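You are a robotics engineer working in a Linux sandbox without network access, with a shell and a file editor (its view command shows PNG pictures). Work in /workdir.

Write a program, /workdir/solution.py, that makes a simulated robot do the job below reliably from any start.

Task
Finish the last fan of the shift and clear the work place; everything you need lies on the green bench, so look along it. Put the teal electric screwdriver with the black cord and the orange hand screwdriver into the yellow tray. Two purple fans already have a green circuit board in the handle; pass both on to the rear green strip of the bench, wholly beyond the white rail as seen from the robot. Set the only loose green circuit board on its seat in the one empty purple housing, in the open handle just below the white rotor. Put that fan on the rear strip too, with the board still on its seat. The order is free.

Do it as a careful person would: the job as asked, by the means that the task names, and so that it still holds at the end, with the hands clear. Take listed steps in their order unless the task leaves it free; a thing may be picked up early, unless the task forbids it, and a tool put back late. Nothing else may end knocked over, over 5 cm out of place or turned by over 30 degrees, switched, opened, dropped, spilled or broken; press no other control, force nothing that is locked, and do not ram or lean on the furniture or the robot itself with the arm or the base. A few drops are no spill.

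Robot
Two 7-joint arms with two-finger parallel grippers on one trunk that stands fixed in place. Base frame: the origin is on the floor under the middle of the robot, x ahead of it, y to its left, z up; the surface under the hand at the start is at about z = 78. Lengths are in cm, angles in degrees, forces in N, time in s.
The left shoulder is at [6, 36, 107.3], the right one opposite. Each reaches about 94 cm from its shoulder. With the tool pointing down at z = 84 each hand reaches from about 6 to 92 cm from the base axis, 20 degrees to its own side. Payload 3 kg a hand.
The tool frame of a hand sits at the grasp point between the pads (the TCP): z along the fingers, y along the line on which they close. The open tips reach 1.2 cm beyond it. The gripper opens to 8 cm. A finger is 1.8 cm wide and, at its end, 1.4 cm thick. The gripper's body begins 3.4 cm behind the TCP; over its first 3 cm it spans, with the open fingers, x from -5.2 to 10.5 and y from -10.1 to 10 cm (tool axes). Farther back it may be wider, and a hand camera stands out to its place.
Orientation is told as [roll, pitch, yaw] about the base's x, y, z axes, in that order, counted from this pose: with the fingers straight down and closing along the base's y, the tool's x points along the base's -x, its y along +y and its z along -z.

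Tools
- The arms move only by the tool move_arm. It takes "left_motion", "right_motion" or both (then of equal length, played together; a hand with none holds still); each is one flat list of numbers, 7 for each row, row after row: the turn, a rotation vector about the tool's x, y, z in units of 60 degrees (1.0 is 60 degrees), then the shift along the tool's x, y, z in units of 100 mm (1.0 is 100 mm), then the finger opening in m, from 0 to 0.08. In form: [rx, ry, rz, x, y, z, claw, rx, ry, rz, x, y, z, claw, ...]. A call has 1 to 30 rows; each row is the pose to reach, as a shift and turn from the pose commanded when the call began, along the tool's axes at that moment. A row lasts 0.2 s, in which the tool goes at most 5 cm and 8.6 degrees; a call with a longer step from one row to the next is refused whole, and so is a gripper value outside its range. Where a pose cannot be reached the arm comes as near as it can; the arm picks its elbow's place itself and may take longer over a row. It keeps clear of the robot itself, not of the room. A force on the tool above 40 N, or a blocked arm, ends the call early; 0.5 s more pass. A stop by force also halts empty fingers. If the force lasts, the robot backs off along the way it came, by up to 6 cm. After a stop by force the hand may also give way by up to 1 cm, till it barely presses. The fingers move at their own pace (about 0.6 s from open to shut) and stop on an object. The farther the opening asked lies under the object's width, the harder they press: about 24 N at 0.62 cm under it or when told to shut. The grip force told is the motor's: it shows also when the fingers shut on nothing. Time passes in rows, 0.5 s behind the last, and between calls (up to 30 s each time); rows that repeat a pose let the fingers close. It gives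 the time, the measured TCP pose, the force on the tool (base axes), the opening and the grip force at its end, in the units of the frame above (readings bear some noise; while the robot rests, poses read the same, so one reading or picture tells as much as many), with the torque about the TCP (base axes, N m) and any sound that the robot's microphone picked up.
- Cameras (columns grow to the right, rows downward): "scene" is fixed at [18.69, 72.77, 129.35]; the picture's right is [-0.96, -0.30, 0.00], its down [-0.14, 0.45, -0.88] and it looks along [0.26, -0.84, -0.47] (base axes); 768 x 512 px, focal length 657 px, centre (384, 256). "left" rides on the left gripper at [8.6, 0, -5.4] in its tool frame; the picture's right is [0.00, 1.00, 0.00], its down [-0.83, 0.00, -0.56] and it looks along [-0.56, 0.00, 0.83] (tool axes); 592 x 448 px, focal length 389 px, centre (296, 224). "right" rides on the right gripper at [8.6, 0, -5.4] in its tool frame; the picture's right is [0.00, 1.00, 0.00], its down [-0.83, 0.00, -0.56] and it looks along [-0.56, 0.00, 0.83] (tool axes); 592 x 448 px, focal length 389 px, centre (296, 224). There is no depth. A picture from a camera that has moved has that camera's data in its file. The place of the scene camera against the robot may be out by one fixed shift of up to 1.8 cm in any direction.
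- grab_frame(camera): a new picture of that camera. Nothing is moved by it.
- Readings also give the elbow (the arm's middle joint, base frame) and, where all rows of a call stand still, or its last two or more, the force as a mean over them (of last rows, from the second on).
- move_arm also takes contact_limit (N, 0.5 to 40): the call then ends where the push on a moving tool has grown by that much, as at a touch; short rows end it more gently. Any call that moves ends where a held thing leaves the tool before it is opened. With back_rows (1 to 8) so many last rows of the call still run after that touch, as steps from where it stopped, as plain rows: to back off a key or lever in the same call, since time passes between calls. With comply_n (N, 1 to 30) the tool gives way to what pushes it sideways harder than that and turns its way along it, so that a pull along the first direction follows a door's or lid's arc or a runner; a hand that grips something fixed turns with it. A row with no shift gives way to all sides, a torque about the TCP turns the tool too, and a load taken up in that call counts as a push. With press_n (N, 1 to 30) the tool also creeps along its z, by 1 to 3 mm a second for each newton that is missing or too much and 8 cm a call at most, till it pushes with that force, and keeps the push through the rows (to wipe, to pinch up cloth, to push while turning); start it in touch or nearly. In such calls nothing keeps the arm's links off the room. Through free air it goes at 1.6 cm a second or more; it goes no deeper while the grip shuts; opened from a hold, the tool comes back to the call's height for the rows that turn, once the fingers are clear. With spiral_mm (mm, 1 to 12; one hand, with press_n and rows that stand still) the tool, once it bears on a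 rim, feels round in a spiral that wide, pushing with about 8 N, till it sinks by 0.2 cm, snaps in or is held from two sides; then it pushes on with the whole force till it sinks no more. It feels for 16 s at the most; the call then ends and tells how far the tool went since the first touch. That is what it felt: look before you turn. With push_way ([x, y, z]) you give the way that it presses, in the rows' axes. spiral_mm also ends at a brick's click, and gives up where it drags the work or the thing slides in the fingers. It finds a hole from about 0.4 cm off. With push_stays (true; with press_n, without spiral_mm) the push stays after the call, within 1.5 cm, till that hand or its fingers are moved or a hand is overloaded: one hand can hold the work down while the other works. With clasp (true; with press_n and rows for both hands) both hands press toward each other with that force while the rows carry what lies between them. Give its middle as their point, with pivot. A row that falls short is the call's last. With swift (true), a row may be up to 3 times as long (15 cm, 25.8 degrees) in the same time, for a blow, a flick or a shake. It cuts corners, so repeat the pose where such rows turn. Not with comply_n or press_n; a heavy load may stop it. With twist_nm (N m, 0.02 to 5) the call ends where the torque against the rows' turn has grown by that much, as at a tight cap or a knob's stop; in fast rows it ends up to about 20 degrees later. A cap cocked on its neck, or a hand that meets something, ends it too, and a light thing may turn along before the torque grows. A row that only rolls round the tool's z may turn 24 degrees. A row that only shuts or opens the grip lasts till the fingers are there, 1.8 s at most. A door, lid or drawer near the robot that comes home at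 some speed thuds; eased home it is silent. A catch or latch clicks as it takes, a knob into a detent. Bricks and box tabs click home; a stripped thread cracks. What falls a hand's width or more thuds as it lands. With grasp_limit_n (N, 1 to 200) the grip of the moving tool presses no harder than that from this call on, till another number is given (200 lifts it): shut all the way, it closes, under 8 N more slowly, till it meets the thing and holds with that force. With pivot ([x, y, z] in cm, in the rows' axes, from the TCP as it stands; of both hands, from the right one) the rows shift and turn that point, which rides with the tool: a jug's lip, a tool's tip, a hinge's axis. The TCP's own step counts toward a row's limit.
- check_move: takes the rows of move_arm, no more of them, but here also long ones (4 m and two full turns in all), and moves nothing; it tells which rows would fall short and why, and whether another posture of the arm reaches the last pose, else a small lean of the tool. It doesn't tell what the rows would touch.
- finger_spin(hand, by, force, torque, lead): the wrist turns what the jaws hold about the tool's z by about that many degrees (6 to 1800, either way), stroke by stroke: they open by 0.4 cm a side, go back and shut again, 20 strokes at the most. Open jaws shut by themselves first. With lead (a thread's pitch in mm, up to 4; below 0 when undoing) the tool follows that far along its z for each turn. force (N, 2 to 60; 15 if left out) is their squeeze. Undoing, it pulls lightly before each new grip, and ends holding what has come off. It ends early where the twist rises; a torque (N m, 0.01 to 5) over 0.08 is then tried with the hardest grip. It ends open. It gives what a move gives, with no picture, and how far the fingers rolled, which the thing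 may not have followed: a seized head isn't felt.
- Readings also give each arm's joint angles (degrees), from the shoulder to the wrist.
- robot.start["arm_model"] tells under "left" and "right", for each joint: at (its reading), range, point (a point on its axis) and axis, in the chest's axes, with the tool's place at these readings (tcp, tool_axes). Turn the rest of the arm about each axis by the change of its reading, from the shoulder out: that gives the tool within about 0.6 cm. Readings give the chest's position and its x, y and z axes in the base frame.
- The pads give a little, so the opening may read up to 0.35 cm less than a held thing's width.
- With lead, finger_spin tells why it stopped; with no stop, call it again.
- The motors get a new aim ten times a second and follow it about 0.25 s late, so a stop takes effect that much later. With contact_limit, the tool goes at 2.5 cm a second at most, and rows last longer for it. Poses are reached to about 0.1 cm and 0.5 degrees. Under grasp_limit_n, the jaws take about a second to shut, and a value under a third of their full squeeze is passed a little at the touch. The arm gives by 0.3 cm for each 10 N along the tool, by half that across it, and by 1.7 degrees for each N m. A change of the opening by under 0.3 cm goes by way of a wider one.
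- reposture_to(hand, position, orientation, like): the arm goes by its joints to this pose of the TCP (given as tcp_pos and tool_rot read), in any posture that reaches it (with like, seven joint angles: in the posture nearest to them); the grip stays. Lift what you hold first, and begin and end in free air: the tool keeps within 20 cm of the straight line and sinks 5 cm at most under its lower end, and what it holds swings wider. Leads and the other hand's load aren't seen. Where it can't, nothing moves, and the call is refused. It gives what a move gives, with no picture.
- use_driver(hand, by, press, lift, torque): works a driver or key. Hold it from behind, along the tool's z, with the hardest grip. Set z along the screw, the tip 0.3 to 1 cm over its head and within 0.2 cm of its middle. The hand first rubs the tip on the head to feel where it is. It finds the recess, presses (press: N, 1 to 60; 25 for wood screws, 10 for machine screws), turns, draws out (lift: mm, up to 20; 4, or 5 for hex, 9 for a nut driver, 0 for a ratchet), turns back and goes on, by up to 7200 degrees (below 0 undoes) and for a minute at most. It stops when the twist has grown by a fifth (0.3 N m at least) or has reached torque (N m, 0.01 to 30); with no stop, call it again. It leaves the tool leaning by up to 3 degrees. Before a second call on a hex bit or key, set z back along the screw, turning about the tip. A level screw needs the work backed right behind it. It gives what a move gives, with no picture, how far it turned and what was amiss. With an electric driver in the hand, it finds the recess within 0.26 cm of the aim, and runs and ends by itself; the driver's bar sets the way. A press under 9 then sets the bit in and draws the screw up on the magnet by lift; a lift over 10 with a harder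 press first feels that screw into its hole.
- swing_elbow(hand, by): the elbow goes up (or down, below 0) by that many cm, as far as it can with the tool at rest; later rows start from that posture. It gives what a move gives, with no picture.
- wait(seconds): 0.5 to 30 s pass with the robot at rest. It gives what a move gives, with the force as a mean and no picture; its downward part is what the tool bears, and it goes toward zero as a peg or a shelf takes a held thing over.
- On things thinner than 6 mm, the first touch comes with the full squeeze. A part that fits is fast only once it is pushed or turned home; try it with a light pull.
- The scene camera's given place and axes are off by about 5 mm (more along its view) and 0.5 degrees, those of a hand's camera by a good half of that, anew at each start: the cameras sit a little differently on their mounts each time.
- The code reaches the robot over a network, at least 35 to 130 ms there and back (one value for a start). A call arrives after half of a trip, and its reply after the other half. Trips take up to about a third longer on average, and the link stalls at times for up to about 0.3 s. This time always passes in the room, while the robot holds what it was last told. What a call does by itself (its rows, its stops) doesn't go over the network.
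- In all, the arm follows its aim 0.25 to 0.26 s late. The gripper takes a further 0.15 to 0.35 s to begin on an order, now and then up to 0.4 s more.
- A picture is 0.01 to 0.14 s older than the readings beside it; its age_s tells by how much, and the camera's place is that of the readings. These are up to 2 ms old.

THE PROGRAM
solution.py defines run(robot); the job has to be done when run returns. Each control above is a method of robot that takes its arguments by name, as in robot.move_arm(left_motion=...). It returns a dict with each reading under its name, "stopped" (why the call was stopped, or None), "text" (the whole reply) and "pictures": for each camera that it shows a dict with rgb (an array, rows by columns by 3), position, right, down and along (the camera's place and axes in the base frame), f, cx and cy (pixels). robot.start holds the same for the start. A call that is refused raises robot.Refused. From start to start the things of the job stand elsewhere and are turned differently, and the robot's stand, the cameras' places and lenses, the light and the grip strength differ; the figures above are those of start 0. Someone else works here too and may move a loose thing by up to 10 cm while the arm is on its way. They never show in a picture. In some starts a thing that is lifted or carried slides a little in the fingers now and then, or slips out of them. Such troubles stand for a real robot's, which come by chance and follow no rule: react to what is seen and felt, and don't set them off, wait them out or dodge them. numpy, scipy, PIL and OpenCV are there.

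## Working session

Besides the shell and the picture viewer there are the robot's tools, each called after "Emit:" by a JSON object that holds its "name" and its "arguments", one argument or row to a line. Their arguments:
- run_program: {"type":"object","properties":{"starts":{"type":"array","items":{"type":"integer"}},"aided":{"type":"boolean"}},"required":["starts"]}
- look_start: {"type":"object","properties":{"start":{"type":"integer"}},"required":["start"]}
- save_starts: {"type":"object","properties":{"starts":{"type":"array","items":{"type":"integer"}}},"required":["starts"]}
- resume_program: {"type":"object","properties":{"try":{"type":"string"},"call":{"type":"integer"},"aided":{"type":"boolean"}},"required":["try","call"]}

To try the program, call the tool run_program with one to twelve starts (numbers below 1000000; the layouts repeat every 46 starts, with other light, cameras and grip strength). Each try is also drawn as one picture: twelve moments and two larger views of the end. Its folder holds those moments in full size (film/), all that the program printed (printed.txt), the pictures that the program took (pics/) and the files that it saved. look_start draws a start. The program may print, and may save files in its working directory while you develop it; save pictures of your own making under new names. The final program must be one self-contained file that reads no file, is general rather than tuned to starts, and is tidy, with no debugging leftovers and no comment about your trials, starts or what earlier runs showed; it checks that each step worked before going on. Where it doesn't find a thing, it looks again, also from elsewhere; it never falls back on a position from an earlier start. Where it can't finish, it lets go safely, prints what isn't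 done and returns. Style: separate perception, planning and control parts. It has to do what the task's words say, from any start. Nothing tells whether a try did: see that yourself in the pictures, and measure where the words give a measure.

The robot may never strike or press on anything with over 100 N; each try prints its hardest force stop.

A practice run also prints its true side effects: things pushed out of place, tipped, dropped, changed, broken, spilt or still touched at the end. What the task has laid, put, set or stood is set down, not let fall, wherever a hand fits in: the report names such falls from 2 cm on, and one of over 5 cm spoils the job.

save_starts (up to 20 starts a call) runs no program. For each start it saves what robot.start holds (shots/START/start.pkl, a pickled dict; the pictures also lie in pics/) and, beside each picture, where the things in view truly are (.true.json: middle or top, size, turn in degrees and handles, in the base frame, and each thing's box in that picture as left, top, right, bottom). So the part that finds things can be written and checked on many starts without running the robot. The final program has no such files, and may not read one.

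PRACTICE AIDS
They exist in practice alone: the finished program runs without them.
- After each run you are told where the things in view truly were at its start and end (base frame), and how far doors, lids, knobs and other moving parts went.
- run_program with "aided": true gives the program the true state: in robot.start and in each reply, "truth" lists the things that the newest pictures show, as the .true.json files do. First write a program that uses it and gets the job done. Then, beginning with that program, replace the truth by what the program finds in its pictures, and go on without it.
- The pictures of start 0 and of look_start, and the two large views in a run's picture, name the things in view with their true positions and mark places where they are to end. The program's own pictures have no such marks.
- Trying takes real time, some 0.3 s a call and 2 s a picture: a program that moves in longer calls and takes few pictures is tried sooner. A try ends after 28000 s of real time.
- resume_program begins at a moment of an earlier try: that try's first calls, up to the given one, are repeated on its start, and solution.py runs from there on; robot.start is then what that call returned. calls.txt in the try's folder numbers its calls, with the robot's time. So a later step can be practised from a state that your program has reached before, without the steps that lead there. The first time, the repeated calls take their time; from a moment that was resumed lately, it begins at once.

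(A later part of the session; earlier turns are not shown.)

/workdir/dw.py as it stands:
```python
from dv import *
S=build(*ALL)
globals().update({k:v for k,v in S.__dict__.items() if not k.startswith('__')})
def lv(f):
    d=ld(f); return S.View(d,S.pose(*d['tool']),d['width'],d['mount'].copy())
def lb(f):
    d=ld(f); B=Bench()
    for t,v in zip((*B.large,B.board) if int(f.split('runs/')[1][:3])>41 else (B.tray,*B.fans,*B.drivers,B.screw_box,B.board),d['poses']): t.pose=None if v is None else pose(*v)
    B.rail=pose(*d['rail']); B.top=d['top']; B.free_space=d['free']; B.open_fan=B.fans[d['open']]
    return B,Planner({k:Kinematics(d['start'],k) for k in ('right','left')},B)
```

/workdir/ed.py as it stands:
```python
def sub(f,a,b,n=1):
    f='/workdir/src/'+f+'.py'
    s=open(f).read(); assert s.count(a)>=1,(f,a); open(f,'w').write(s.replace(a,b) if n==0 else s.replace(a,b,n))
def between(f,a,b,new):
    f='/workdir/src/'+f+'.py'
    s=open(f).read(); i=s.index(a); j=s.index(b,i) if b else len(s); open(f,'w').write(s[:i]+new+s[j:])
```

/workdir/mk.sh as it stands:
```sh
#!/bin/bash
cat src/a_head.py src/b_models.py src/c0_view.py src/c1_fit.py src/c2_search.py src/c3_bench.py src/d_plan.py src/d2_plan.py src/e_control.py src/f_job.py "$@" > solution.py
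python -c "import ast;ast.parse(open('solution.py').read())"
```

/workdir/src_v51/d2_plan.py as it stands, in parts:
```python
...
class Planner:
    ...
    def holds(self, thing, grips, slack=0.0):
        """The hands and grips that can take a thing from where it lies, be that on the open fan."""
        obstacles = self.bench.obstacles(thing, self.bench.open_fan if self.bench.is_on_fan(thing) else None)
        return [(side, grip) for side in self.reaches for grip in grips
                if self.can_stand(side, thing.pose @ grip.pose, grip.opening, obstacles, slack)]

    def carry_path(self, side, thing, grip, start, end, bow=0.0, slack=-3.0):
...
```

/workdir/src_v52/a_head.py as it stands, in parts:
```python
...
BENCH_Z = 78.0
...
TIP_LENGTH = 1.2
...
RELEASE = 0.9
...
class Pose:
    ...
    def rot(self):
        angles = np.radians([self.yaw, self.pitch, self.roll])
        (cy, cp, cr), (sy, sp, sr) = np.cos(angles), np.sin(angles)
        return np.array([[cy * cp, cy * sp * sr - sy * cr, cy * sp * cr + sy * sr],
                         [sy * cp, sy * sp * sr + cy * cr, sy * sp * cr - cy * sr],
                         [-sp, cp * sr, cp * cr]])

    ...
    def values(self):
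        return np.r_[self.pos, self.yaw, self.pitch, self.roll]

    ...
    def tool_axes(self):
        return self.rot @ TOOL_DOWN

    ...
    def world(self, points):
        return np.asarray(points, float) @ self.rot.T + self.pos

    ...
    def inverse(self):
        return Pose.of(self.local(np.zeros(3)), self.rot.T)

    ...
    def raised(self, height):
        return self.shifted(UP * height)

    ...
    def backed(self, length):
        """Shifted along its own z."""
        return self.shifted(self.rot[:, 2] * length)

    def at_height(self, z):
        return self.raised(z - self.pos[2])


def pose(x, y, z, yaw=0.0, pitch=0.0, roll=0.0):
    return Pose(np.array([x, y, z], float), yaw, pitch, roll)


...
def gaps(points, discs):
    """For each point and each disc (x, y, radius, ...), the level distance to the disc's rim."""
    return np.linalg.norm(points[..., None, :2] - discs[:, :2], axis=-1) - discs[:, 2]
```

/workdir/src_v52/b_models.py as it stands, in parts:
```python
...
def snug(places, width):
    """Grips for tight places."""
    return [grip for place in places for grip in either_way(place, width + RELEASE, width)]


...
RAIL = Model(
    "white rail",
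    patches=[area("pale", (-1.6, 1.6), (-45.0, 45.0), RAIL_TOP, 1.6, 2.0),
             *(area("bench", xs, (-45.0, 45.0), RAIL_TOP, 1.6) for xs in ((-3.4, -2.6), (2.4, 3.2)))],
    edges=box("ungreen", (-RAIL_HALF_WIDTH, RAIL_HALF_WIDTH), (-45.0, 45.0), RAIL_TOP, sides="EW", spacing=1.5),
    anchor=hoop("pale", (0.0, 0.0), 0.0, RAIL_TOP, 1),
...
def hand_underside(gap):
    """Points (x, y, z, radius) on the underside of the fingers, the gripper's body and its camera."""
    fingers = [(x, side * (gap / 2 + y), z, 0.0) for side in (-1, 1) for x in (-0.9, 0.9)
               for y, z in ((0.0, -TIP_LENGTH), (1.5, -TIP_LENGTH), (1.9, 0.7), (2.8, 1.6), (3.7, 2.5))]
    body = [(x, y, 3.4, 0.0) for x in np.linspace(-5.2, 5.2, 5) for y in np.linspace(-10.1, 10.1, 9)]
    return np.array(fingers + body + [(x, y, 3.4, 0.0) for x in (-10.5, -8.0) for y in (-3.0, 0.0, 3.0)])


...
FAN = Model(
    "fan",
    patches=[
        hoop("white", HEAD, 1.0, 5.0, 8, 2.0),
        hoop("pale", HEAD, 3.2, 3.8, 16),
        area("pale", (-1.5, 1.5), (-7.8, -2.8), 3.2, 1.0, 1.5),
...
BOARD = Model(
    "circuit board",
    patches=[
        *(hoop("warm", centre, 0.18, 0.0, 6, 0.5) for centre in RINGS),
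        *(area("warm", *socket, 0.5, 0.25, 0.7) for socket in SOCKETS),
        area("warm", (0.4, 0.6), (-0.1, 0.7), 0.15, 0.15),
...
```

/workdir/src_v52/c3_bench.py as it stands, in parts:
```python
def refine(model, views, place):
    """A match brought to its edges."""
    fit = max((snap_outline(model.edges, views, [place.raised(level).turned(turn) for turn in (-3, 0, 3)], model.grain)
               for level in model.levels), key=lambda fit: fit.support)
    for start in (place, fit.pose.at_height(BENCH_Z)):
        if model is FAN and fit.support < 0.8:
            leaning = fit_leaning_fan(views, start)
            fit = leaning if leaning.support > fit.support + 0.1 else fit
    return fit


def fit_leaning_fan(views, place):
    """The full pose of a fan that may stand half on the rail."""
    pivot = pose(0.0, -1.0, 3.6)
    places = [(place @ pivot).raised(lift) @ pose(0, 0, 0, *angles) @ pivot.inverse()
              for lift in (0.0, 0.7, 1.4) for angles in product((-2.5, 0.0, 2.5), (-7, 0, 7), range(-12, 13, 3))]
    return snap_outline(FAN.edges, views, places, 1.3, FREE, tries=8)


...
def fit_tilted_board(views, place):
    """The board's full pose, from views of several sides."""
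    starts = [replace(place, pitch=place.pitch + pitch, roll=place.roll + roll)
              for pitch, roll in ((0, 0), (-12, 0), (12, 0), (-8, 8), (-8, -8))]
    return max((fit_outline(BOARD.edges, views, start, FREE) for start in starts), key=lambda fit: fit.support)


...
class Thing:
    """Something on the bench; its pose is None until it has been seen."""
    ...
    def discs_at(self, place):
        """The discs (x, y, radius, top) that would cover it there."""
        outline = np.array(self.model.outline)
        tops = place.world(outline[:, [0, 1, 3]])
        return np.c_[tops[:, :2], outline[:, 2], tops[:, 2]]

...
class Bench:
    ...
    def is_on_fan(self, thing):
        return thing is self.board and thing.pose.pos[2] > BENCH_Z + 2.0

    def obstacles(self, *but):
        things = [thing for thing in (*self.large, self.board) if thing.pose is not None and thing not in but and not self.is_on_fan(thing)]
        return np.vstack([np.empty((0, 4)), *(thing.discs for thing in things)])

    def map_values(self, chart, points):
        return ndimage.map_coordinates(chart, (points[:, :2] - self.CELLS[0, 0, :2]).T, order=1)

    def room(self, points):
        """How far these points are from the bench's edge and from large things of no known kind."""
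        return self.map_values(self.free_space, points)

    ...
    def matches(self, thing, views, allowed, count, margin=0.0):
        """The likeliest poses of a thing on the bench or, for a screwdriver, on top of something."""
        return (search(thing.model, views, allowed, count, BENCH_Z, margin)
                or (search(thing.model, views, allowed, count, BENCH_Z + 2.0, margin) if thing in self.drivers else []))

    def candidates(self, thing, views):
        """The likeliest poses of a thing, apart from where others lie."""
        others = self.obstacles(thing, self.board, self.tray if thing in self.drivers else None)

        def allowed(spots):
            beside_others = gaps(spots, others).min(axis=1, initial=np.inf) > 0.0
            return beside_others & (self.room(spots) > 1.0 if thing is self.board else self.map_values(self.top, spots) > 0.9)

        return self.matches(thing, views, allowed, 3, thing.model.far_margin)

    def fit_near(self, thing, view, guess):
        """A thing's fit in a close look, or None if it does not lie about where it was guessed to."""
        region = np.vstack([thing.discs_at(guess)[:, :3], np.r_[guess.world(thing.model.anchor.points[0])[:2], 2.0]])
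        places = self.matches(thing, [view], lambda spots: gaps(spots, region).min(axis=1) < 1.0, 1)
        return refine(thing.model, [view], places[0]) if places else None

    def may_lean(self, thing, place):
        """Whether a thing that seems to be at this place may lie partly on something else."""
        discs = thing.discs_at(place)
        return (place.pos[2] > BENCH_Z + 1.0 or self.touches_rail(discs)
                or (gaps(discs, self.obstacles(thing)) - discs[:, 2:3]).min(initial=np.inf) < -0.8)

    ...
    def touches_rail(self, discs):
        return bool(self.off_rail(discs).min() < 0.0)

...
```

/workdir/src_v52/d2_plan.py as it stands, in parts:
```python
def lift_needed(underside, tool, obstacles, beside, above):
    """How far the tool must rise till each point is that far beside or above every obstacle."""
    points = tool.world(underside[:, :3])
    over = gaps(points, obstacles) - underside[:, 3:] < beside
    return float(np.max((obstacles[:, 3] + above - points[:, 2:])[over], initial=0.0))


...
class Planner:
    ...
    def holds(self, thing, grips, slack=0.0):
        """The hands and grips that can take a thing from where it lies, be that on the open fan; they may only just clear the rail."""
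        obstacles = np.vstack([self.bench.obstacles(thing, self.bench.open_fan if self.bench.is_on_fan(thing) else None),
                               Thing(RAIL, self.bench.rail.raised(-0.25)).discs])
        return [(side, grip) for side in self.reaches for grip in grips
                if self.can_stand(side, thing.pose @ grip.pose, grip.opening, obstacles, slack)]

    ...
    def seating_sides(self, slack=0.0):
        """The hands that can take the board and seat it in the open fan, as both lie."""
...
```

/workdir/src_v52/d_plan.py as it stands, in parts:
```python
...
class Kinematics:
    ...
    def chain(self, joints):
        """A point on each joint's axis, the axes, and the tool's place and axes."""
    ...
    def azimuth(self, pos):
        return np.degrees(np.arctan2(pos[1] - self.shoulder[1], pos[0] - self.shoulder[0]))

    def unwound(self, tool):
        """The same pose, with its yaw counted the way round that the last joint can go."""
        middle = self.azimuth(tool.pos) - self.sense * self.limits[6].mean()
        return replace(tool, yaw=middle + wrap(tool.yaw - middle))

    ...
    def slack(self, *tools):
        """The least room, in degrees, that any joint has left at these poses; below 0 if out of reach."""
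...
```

```bash
cd /workdir && sed -n 24,72p runs/054_start35/log.txt | cut -c1-190; ls runs/054_start35/b*.pkl | xargs -n1 basename | tr '\n' ' '
```

```text
 118    confirm v17 fan fit0.98(85.81 -3.90 78.00|-68.6 0.0 0.0) moved 0.0
 119    board_on_fan v17 fan(85.81 -3.90 78.00|-68.6 0.0 0.0) => None
 125    confirm v18 circuit board fit0.99(76.46 -17.73 78.44|160.5 12.0 0.0) moved 0.0
 126 > bring  fan(85.81 -3.90 78.00|-68.6 0.0 0.0) right g(0.00 -4.60 3.10|-90.0 10.0 -0.0) -> (79.81 -6.90 78.00|-68.6 -0.0 0.0)
 133    still v19 0.99 (0.04 0.02 0.00|-0.0 -0.0 0.0)
 141    carry n 5 z 83.3..83.3 mid [79.0, -7.0, 83.0] w 4.2
 151    STOP right (75.48 -8.63 81.09|-158.6 10.0 -0.1) F 0 stopped in row 1 (right hand): the force on the tool changed by as much as was asked; the commanded pose now l
 151    release at (75.48 -8.63 81.09|-158.6 10.0 -0.1) w 4.2 F 0.5
 156    confirm v20 fan fit0.99(79.79 -6.96 78.00|-69.0 0.0 0.0) moved 0.1
 157    board_on_fan v20 fan(79.79 -6.96 78.00|-69.0 0.0 0.0) => None
 162    confirm v21 circuit board fit0.99(76.44 -17.73 78.44|160.5 12.0 0.0) moved 0.0
 181    mount_from_fan [v22 v23 v24 ..4] (79.79 -6.96 78.00|-69.0 0.0 0.0) => fit0.97(79.80 -6.94 78.00|-69.0 0.0 0.0)
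 188    confirm v26 circuit board fit0.99(76.42 -17.71 78.44|160.5 12.0 0.0) moved 0.0
 194    fit_tilted_board [v26 v27 v28] (76.42 -17.71 78.44|160.5 12.0 0.0) => fit0.98(76.43 -17.72 78.39|160.6 12.9 0.1)
 194 > seat_board  right False
 197    still v29 0.91 (-0.01 0.02 -0.00|-0.0 -0.0 0.0)
 205    carry n 34 z 81.1..85.9 mid [59.0, -11.0, 81.0] w 0.91
 214    STOP right (59.21 -11.56 81.13|36.0 5.9 -0.1) F 0 stopped in row 16 (right hand): the held thing left the tool; the commanded pose is now the measured one
 214  ! seat_board Slipped the held thing left the fingers
 214    TROUBLE Slipped the held thing left the fingers (59.21 -11.56 81.13|36.0 5.9 -0.1) [-3, 36, 29, 113, -27, 43, 6]
 214    release at (59.21 -11.56 81.13|36.0 5.9 -0.1) w 0.0 F 0.2
 220    confirm v30 fan fit0.98(79.82 -6.95 78.00|-69.1 0.0 0.0) moved 0.0
 220    board_on_fan v30 fan(79.82 -6.95 78.00|-69.1 0.0 0.0) => None
 224    confirm v31 circuit board fit0.65(60.27 -13.75 78.44|-154.5 12.0 0.0) moved 2.0
 323 > bring  fan(79.82 -6.95 78.00|-69.1 0.0 0.0) None
 323  ! bring Impasse no hand has a way to move the fan
 323 > pursue  last fan onto the rear strip 
 323 > pursue  hand screwdriver into the tray 
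 344    confirm v32 yellow tray fit0.54(74.29 34.68 78.00|88.9 0.0 0.0) moved 0.6
 350    confirm v33 hand screwdriver fit0.77(85.23 -26.37 78.00|14.9 0.0 0.0) moved 0.3
 384 > bring  hand screwdriver(85.23 -26.37 78.00|14.9 0.0 0.0) right g(-4.30 0.00 1.90|180.0 -0.0 0.0) -> (43.23 -5.37 78.00|-15.1 -0.0 0.0)
 399    still v34 0.41 (-0.06 -0.03 0.00|-0.3 -0.0 0.0)
 404    carry n 27 z 82.1..82.1 mid [60.0, -16.0, 82.0] w 3.21
 422    release at (38.98 -4.28 79.98|165.0 0.0 0.2) w 3.21 F 1.0
 431    confirm v35 yellow tray fit0.50(74.25 34.87 78.00|89.3 0.0 0.0) moved 0.2
 434    confirm v36 hand screwdriver fit0.55(43.12 -5.27 78.00|-14.2 0.0 0.0) moved 0.2
 434 > bring  hand screwdriver(43.12 -5.27 78.00|-14.2 0.0 0.0) left g(-4.30 0.00 1.90|0.0 -0.0 0.0) -> (77.02 40.03 78.30|163.9 -0.0 0.0)
 437    still v37 0.00 (0.00 0.00 0.00|-0.4 -0.0 0.0)
 437  ! bring Trouble the hand screwdriver is no longer where it was
 437    TROUBLE Trouble the hand screwdriver is no longer where it was (39.07 -4.24 84.84|-14.0 -0.1 0.0) [17, 21, 32, 133, -21, 31, 52]
 437    release at (39.07 -4.24 84.84|-14.0 -0.1 0.0) w 5.2 F 0.7
 441    confirm v38 yellow tray fit0.51(74.33 34.65 78.00|88.6 0.0 0.0) moved 0.2
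 444    confirm v39 hand screwdriver None moved -1.0
 448    confirm v41 hand screwdriver fit0.55(42.62 -10.93 78.00|-22.0 0.0 0.0) moved 0.2
 448 > bring  hand screwdriver(42.62 -10.93 78.00|-22.0 0.0 0.0) left g(-4.30 0.00 2.30|0.0 -0.0 0.0) -> (77.15 39.79 78.30|163.2 -0.0 0.0)
 451    still v42 0.55 (0.21 0.02 0.00|0.7 -0.0 0.0)
 458    carry n 45 z 82.5..84.9 mid [60.0, 15.0, 82.0] w 3.22
 482    release at (81.28 38.68 80.65|163.4 -0.1 0.0) w 3.19 F 2.2
 491    confirm v43 yellow tray fit0.51(74.28 34.74 78.00|88.7 0.0 0.0) moved 0.1
b11.pkl b14.pkl b18.pkl b31.pkl b33.pkl b36.pkl b41.pkl b46.pkl b50.pkl b54.pkl b58.pkl b62.pkl b66.pkl b70.pkl 
```

```bash
cd /workdir && head -20 body.py; cat > t86.py <<'E'
from dw import *
B,P=lb('runs/054_start35/b50.pkl')
e=B.drivers[1]; print(e.pose.values.round(1),B.tray.pose.values.round(1),B.screw_box.pose.values.round(1),B.rail.values.round(1))
K=P.reaches['left']; print(K.limits.T)
obs=B.obstacles(e)
def rolled2(x,y,h,w,roll):
    place=pose(x,y,h,roll=roll)
    corners=[(0.0, side * ((w + RELEASE) / 2 + 1.4), -TIP_LENGTH) for side in (-1, 1)]
    return snug([place.backed((0.1 - place.world(corners)[:, 2].min()) / place.rot[2, 2])],w)
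for x,y,w in ((-0.55,0,5.05),(2.5,-0.4,3.9)):
  for roll in (-14,-18,-22,-26,-30,14,18,22,26,30):
    for g in rolled2(x,y,1.9,w,roll):
        t=e.pose@g.pose; j=K.inverse(t)
        if j is not None: print(x,roll,t.values.round(1),j.round(),round(K.slack(t),1),round(K.slack(t.at_height(90)),1),round(K.slack(t.backed(5).at_height(90)),1),'lift %.1f'%lift_needed(hand_underside(g.opening),t,obs,0.3,0.3),'low %.1f'%(t.world(hand_underside(g.opening)[20:,:3])[:,2].min()))
E
python t86.py; python sh.py 1 1 - runs/054_start35/v31.pkl 2>&1 | tail -1; cat sh.py | head -20
```

```text
def run(robot):
    L=Arm(robot,'left'); A=Arm(robot,'right')
    L.go([45,40,110],ori(0))
    F=frame(56.3); of=np.array([36.5,-0.1,78])
    W=lambda x,y,z: of+F@np.array([x,y,z])
    Y=56.3+180
    A.w=0.0
    turn(A,W(-0.4,-1.0,9),0,Y)
    for side,sg in enumerate([1,-1]):
        A.go(W(-0.35,-1.0,6.5),ori(Y),0.0,hold=1)
        p=W(-0.35,-1.0,3.8+1.2)
        A.go(p,ori(Y),step=0.5,hold=1); trim(A,p,ori(Y),0.06,1); save(robot,'right',f'at{side}')
        A.go(W(-0.1+1.4*sg,-1.0,5),ori(Y),step=0.3); r=save(robot,'right',f'mid{side}'); show(r,'current fan h')
        A.go(W(-0.1+3.4*sg,-1.0,5),ori(Y),step=0.3); r=save(robot,'right',f'out{side}'); show(r,'current fan h')
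        A.go(W(-0.1+3.6*sg,0.0,5),ori(Y),step=0.3)
        A.go(W(-0.1+3.3*sg,-0.2,7),ori(Y),step=0.5)
        A.look(W(0,-1,3),14,Y,10); r=save(robot,'right',f'top{side}'); show(r,'current fan h','lead','plug')
[ 95.3  21.   78.  -83.4   0.    0. ] [74.3 34.8 78.  89.   0.   0. ] [  82.3    9.2   78.  -100.5    0.     0. ] [ 57.2   0.   78.  180.    0.    0. ]
[[-164.  -99. -164.    6. -164.  -33. -209.]
 [ 164.   99.  164.  174.  164.  179.  119.]]
from dv import *
import sys
# sh.py cols scale crop(x0,x1,y0,y1|-) files...
cols=int(sys.argv[1]); sc=float(sys.argv[2]); c=[0,592,0,448] if sys.argv[3]=='-' else list(map(int,sys.argv[3].split(',')))
ims=[]
for f in sys.argv[4:]:
    im=ld(f)['rgb'] if f.endswith('pkl') else cv2.imread(f)[:,:,::-1]
    im=np.ascontiguousarray(im[c[2]:c[3],c[0]:c[1]]); cv2.putText(im,f.split('_start')[-1][:-4],(3,14),0,.5,(255,255,0),1); ims.append(im)
sheet('v/a.png',ims,cols,sc)
```

```bash
cd /workdir && cat > t86.py <<'E'
from dw import *
B,P=lb('runs/054_start35/b50.pkl')
e=B.drivers[1]
K=P.reaches['left']; print(K.points.round(1))
def short(t):
    def f(j):
        p,h,tcp,rot=K.chain(j); return np.r_[t.pos-tcp,300*Rotation.from_matrix(t.tool_axes@rot.T).as_rotvec()]
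    az=K.azimuth(t.pos); best=None
    for j3,j5 in ((0,0),(0,150),(0,-150)):
        j0=np.clip([K.sense*az,60,j3,50,j5,60,K.sense*(az-K.unwound(t).yaw)],K.limits[:,0]+1,K.limits[:,1]-1)
        r=least_squares(f,j0,bounds=K.limits.T)
        if best is None or r.cost<best.cost-1e-3: best=r
    return np.linalg.norm(best.fun),best.x
for roll in (22,26,30,34,38,42,50):
  for pitch in (0,-20,20):
    t=e.pose@pose(-0.55,0,1.9,0,0,roll)@pose(0,0,0,0,pitch)
    s,j=short(t); print(roll,pitch,t.values.round(1),t.world([0,0,28]).round(),round(s,1),j.round())
E
python t86.py
```

```text
[[  6.   36.  107.3]
 [  6.   36.  107.3]
 [ -3.4  29.6 136.8]
 [  2.7  34.4 139.7]
 [ 32.1  56.6 126. ]
 [ 32.1  56.6 126. ]
 [ 39.1  61.8 115.3]]
22 0 [ 95.2  21.5  79.9 -83.4  -0.   22. ] [ 85.  20. 106.] 3.7 [ 12.  84.  -7.  27.   0.  48. -71.]
22 -20 [ 95.2  21.5  79.9 -91.2 -18.5  23.3] [ 84.  30. 104.] 2.8 [  3.  86.  17.  27.   0.  43. -87.]
22 20 [ 95.2  21.5  79.9 -75.6  18.5  23.3] [ 87.  11. 104.] 6.0 [ 21.  85. -28.  27.   0.  59. -59.]
26 0 [ 95.2  21.5  79.9 -83.4  -0.   26. ] [ 83.  20. 105.] 2.8 [ 13.  85.  -9.  27.   0.  44. -70.]
26 -20 [ 95.2  21.5  79.9 -92.5 -17.9  27.4] [ 83.  30. 104.] 2.1 [  3.  87.  17.  27.   0.  39. -89.]
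26 20 [ 95.2  21.5  79.9 -74.3  17.9  27.4] [ 85.  11. 104.] 5.1 [ 22.  86. -30.  27.   0.  55. -56.]
30 0 [ 95.2  21.5  79.9 -83.4  -0.   30. ] [ 81.  20. 104.] 2.1 [ 13.  86. -11.  27.   0.  39. -68.]
30 -20 [ 95.2  21.5  79.9 -93.7 -17.2  31.6] [ 81.  30. 103.] 1.4 [  3.  88.  17.  27.   0.  34. -90.]
30 20 [ 95.2  21.5  79.9 -73.1  17.2  31.6] [ 83.  11. 103.] 4.3 [ 22.  87. -33.  27.   0.  51. -53.]
34 0 [ 95.2  21.5  79.9 -83.4  -0.   34. ] [ 80.  20. 103.] 1.5 [ 14.  87. -13.  27.   0.  34. -67.]
34 -20 [ 95.2  21.5  79.9 -94.9 -16.5  35.7] [ 80.  29. 102.] 0.9 [  4.  89.  17.  27.   0.  29. -91.]
34 20 [ 95.2  21.5  79.9 -71.9  16.5  35.7] [ 82.  10. 102.] 3.6 [ 23.  88. -35.  27.   0.  48. -50.]
38 0 [ 95.2  21.5  79.9 -83.4  -0.   38. ] [ 78.  20. 102.] 0.9 [ 14.  89. -15.  27.   0.  30. -65.]
38 -20 [ 95.2  21.5  79.9 -96.  -15.6  39.7] [ 78.  29. 101.] 0.5 [  4.  90.  17.  27.   0.  24. -93.]
38 20 [ 95.2  21.5  79.9 -70.8  15.6  39.7] [ 80.  10. 101.] 2.9 [ 23.  90. -38.  27.   0.  44. -47.]
42 0 [ 95.2  21.5  79.9 -83.4  -0.   42. ] [ 77.  19. 101.] 0.5 [ 15.  90. -18.  27.   0.  25. -62.]
42 -20 [ 95.2  21.5  79.9 -97.1 -14.7  43.8] [77. 29. 99.] 0.2 [  4.  91.  18.  27.   0.  19. -95.]
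42 20 [ 95.2  21.5  79.9 -69.7  14.7  43.8] [79. 10. 99.] 2.4 [ 24.  91. -42.  27.   0.  41. -43.]
50 0 [ 95.2  21.5  79.9 -83.4  -0.   50. ] [74. 19. 98.] 0.1 [ 17.  93. -26.  27.   0.  16. -55.]
50 -20 [ 95.2  21.5  79.9 -99.  -12.7  51.7] [74. 29. 97.] 0.0 [  4.  93.  20.  27.   0.  10. -99.]
50 20 [ 95.2  21.5  79.9 -67.8  12.7  51.7] [76. 10. 97.] 1.5 [ 25.  94. -50.  27.   0.  35. -34.]
```

View /workdir/v/a.png

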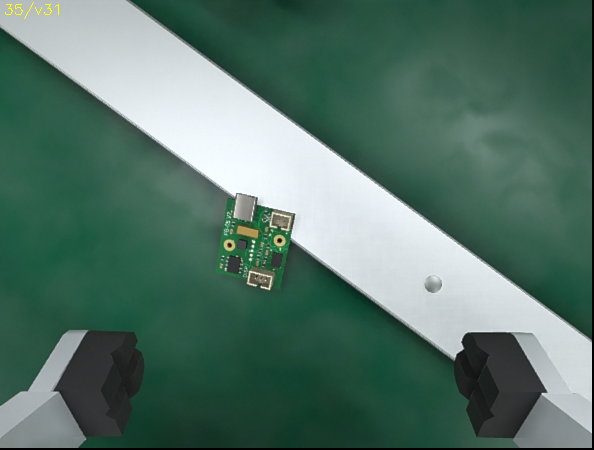

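```bash
cd /workdir && grep -h "bring  electric" runs/04[34]_start117/log.txt runs/*_start71/log.txt runs/*_start25/log.txt 2>/dev/null | tail -5 | cut -c1-190; cat > t87.py <<'E'
from dw import *
import time
B,P=lb('runs/054_start35/b31.pkl')
b=B.board
print(b.pose.values.round(2))
for g in BOARD.grips[0]:
    t=b.pose@g.pose; print(t.values.round(1),t.world(hand_underside(g.opening)[:,:3])[:,2].min().round(2),[round(P.reaches[s].slack(t),1) for s in P.reaches], lift_needed(hand_underside(g.opening),t,Thing(RAIL,B.rail.raised(-.25)).discs,.3,.3),lift_needed(hand_underside(g.opening),t,B.obstacles(b),.3,.3))
v=lv('runs/054_start35/v31.pkl'); f=fit_tilted_board([v],b.pose); print(f.support,f.pose.values.round(2))
E
python t87.py
```

```text
1155 > bring  electric screwdriver(66.13 2.04 78.00|-82.7 0.0 0.0) left g(-0.75 0.00 1.90|0.0 -0.0 0.0) -> (66.80 46.59 78.30|-64.5 -0.0 0.0)
1001 > bring  electric screwdriver(90.18 25.97 78.00|-83.0 0.0 0.0) left g(-0.75 -0.23 2.59|0.0 -0.0 18.0) -> (72.18 -4.03 78.00|-83.0 -0.0 0.0)
1148 > bring  electric screwdriver(72.69 -3.59 78.00|-82.1 0.0 0.0) left g(-0.75 0.00 1.90|0.0 -0.0 0.0) -> (66.72 46.74 78.30|-65.1 -0.0 0.0)
1307 > bring  electric screwdriver(67.66 46.81 78.58|-68.4 -0.8 0.0) left g(7.30 -0.45 1.90|0.0 -0.0 0.0) -> (40.66 43.81 78.00|-68.4 -0.0 0.0)
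1410 > bring  electric screwdriver(67.84 47.21 78.99|-70.6 -8.1 0.0) left g(-0.75 0.00 1.90|180.0 -0.0 0.0) -> (65.25 49.08 78.30|-62.8 -0.0 0.0)
[  60.27  -13.75   78.44 -154.48   12.      0.  ]
[ 60.8 -12.8  80.1  25.5  -6.    0. ] 78.85 [np.float64(44.6), np.float64(35.5)] 0.001491428835890929 0.08016395751131711
[  60.8  -12.8   80.1 -154.5    6.     0. ] 78.85 [np.float64(15.7), np.float64(35.6)] 0.001491428835890929 0.0
[ 60.3 -14.2  79.3 115.5   0.   -0. ] 78.14 [np.float64(49.2), np.float64(-2.7)] 0.7099999999999937 0.0
[ 60.3 -14.2  79.3 -64.5   0.    0. ] 78.14 [np.float64(22.7), np.float64(30.4)] 0.7099999999999937 0.0
0.9415584415584416 [  60.2   -13.75   78.55 -155.92  -12.14   -5.06]
```

```bash
cd /workdir && python - <<'E'
from ed import *
sub('d2_plan','''        """The hands and grips that can take a thing from where it lies, be that on the open fan; they may only just clear the rail."""
        obstacles = np.vstack([self.bench.obstacles(thing, self.bench.open_fan if self.bench.is_on_fan(thing) else None),
                               Thing(RAIL, self.bench.rail.raised(-0.25)).discs])
''','''        """The hands and grips that can take a thing from where it lies, be that on the open fan."""
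        obstacles = self.bench.obstacles(thing, self.bench.open_fan if self.bench.is_on_fan(thing) else None)
        if thing in self.bench.drivers:  # round these the fingers reach as low as the rail's top, which they need only just clear
            obstacles = np.vstack([obstacles, Thing(RAIL, self.bench.rail.raised(-0.25)).discs])
''')
sub('c3_bench','''    for start in (place, fit.pose.at_height(BENCH_Z)):
        if model is FAN and fit.support < 0.8:
            leaning = fit_leaning_fan(views, start)
''','''    fit_leaning = {FAN: fit_leaning_fan, BOARD: fit_tilted_board}.get(model)
    for start in (place, fit.pose.at_height(place.pos[2])):
        if fit_leaning and fit.support < 0.8:
            leaning = fit_leaning(views, start)
''')
E
./mk.sh dev_log.py; cat > t87.py <<'E'
from dw import *
import time
B,P=lb('runs/054_start35/b31.pkl')
b=B.board
v=lv('runs/054_start35/v31.pkl'); f=B.fit_near(b,v,b.pose); print(f.support,f.pose.values.round(2))
b.pose=f.pose; print(P.seating_sides())
E
python t87.py; grep -h "confirm.*circuit board fit0\.[0-7]" runs/0[345]*/log.txt | wc -l;  grep "confirm.*circuit board fit0\.[0-7]" runs/0[345]*/log.txt | cut -c6-130 | head -30
```

```text
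0.9415584415584416 [  60.2   -13.75   78.55 -155.92  -12.14   -5.06]
['right']
19
034_start12/log.txt:2407    confirm v127 circuit board fit0.45(35.05 0.36 79.24|-66.3 12.0 0.0) moved 2.8
036_start64/log.txt: 289    confirm v29 circuit board fit0.74(56.97 1.07 78.44|96.6 12.0 0.0) moved 0.2
037_start18/log.txt:  94    confirm v10 circuit board fit0.79(57.02 1.05 78.44|96.7 12.0 0.0) moved 0.2
037_start18/log.txt: 240    confirm v20 circuit board fit0.75(57.01 1.09 78.44|96.7 12.0 0.0) moved 0.0
037_start18/log.txt: 323    confirm v23 circuit board fit0.79(56.99 1.10 78.44|96.6 12.0 0.0) moved 0.0
037_start18/log.txt: 362    confirm v28 circuit board fit0.75(56.96 1.05 78.44|96.7 12.0 0.0) moved 0.1
042_start20/log.txt:1082    confirm v43 circuit board fit0.54(85.86 47.74 79.24|-89.6 12.0 0.0) moved 2.0
043_start117/log.txt: 631    confirm v37 circuit board fit0.78(71.90 -11.06 78.44|-59.8 12.0 0.0) moved 0.0
043_start117/log.txt: 634    confirm v38 circuit board fit0.79(71.88 -11.06 78.44|-59.7 12.0 0.0) moved 0.0
044_start191/log.txt: 209    confirm v18 circuit board fit0.31(62.29 -13.16 79.24|178.7 12.0 0.0) moved 1.0
045_start67/log.txt: 379    confirm v12 circuit board fit0.27(84.95 35.36 78.44|126.0 12.0 0.0) moved 0.7
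046_start72/log.txt: 478    confirm v10 circuit board fit0.42(80.37 28.28 79.24|-92.0 12.0 0.0) moved 3.4
046_start72/log.txt: 504    confirm v18 circuit board fit0.43(80.47 28.30 79.24|-90.2 12.0 0.0) moved 3.3
048_start72/log.txt:  71    confirm v12 circuit board fit0.34(80.04 27.04 79.24|147.9 12.0 0.0) moved 2.0
048_start72/log.txt: 107    confirm v19 circuit board fit0.47(80.51 28.26 79.24|-88.1 12.0 0.0) moved 3.3
054_start35/log.txt: 224    confirm v31 circuit board fit0.65(60.27 -13.75 78.44|-154.5 12.0 0.0) moved 2.0
054_start35/log.txt: 520    confirm v50 circuit board fit0.70(60.21 -13.71 78.44|-157.0 12.0 0.0) moved 0.1
054_start35/log.txt: 687    confirm v58 circuit board fit0.72(60.24 -13.71 78.44|-156.8 12.0 0.0) moved 0.0
054_start35/log.txt: 865    confirm v66 circuit board fit0.69(60.21 -13.71 78.44|-156.7 12.0 0.0) moved 0.0
```

```bash
cd /workdir && python - <<'E'
from ed import *
sub('c3_bench','''    fit_leaning = {FAN: fit_leaning_fan, BOARD: fit_tilted_board}.get(model)
    for start in (place, fit.pose.at_height(place.pos[2])):
        if fit_leaning and fit.support < 0.8:
            leaning = fit_leaning(views, start)
''','''    for start in (place, fit.pose.at_height(BENCH_Z)):
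        if model is FAN and fit.support < 0.8:
            leaning = fit_leaning_fan(views, start)
''')
between('c3_bench','    def candidates(self','    def may_lean(','''    def apart_from_others(self, thing, spots):
        others = self.obstacles(thing, self.board, self.tray if thing in self.drivers else None)
        return gaps(spots, others).min(axis=1, initial=np.inf) > 0.0

    def candidates(self, thing, views):
        """The likeliest poses of a thing, apart from where others lie."""
        def allowed(spots):
            on_bench = self.room(spots) > 1.0 if thing is self.board else self.map_values(self.top, spots) > 0.9
            return on_bench & self.apart_from_others(thing, spots)

        return self.matches(thing, views, allowed, 3, thing.model.far_margin)

    def fit_near(self, thing, view, guess):
        """A thing's fit in a close look, or None if it does not lie about where it was guessed to; a fan's board is not the loose one."""
        def allowed(spots):
            return (gaps(spots, region).min(axis=1) < 1.0) & (thing is not self.board or self.apart_from_others(thing, spots))

        region = np.vstack([thing.discs_at(guess)[:, :3], np.r_[guess.world(thing.model.anchor.points[0])[:2], 2.0]])
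        places = self.matches(thing, [view], allowed, 1)
        fit = refine(thing.model, [view], places[0]) if places else None
        if fit and thing is self.board and self.touches_rail(thing.discs_at(fit.pose)):
            return fit_tilted_board([view], fit.pose)
        return fit

''')
E
./mk.sh dev_log.py; python t87.py; grep -n -A8 "def may_lean" src/c3_bench.py | head -12; grep -c "def candidates" src/c3_bench.py
```

```text
0.9415584415584416 [  60.2   -13.75   78.55 -155.92  -12.14   -5.06]
['right']
240:    def may_lean(self, thing, place):
241-        """Whether a thing that seems to be at this place may lie partly on something else."""
242-        discs = thing.discs_at(place)
243-        return (place.pos[2] > BENCH_Z + 1.0 or self.touches_rail(discs)
244-                or (gaps(discs, self.obstacles(thing)) - discs[:, 2:3]).min(initial=np.inf) < -0.8)
245-
246-    def past_rail(self, discs):
247-        """How far each disc lies beyond the rail, on the rear strip."""
248-        return self.rail.local(discs[:, :3])[:, 0] - discs[:, 2] - RAIL_HALF_WIDTH
1
```

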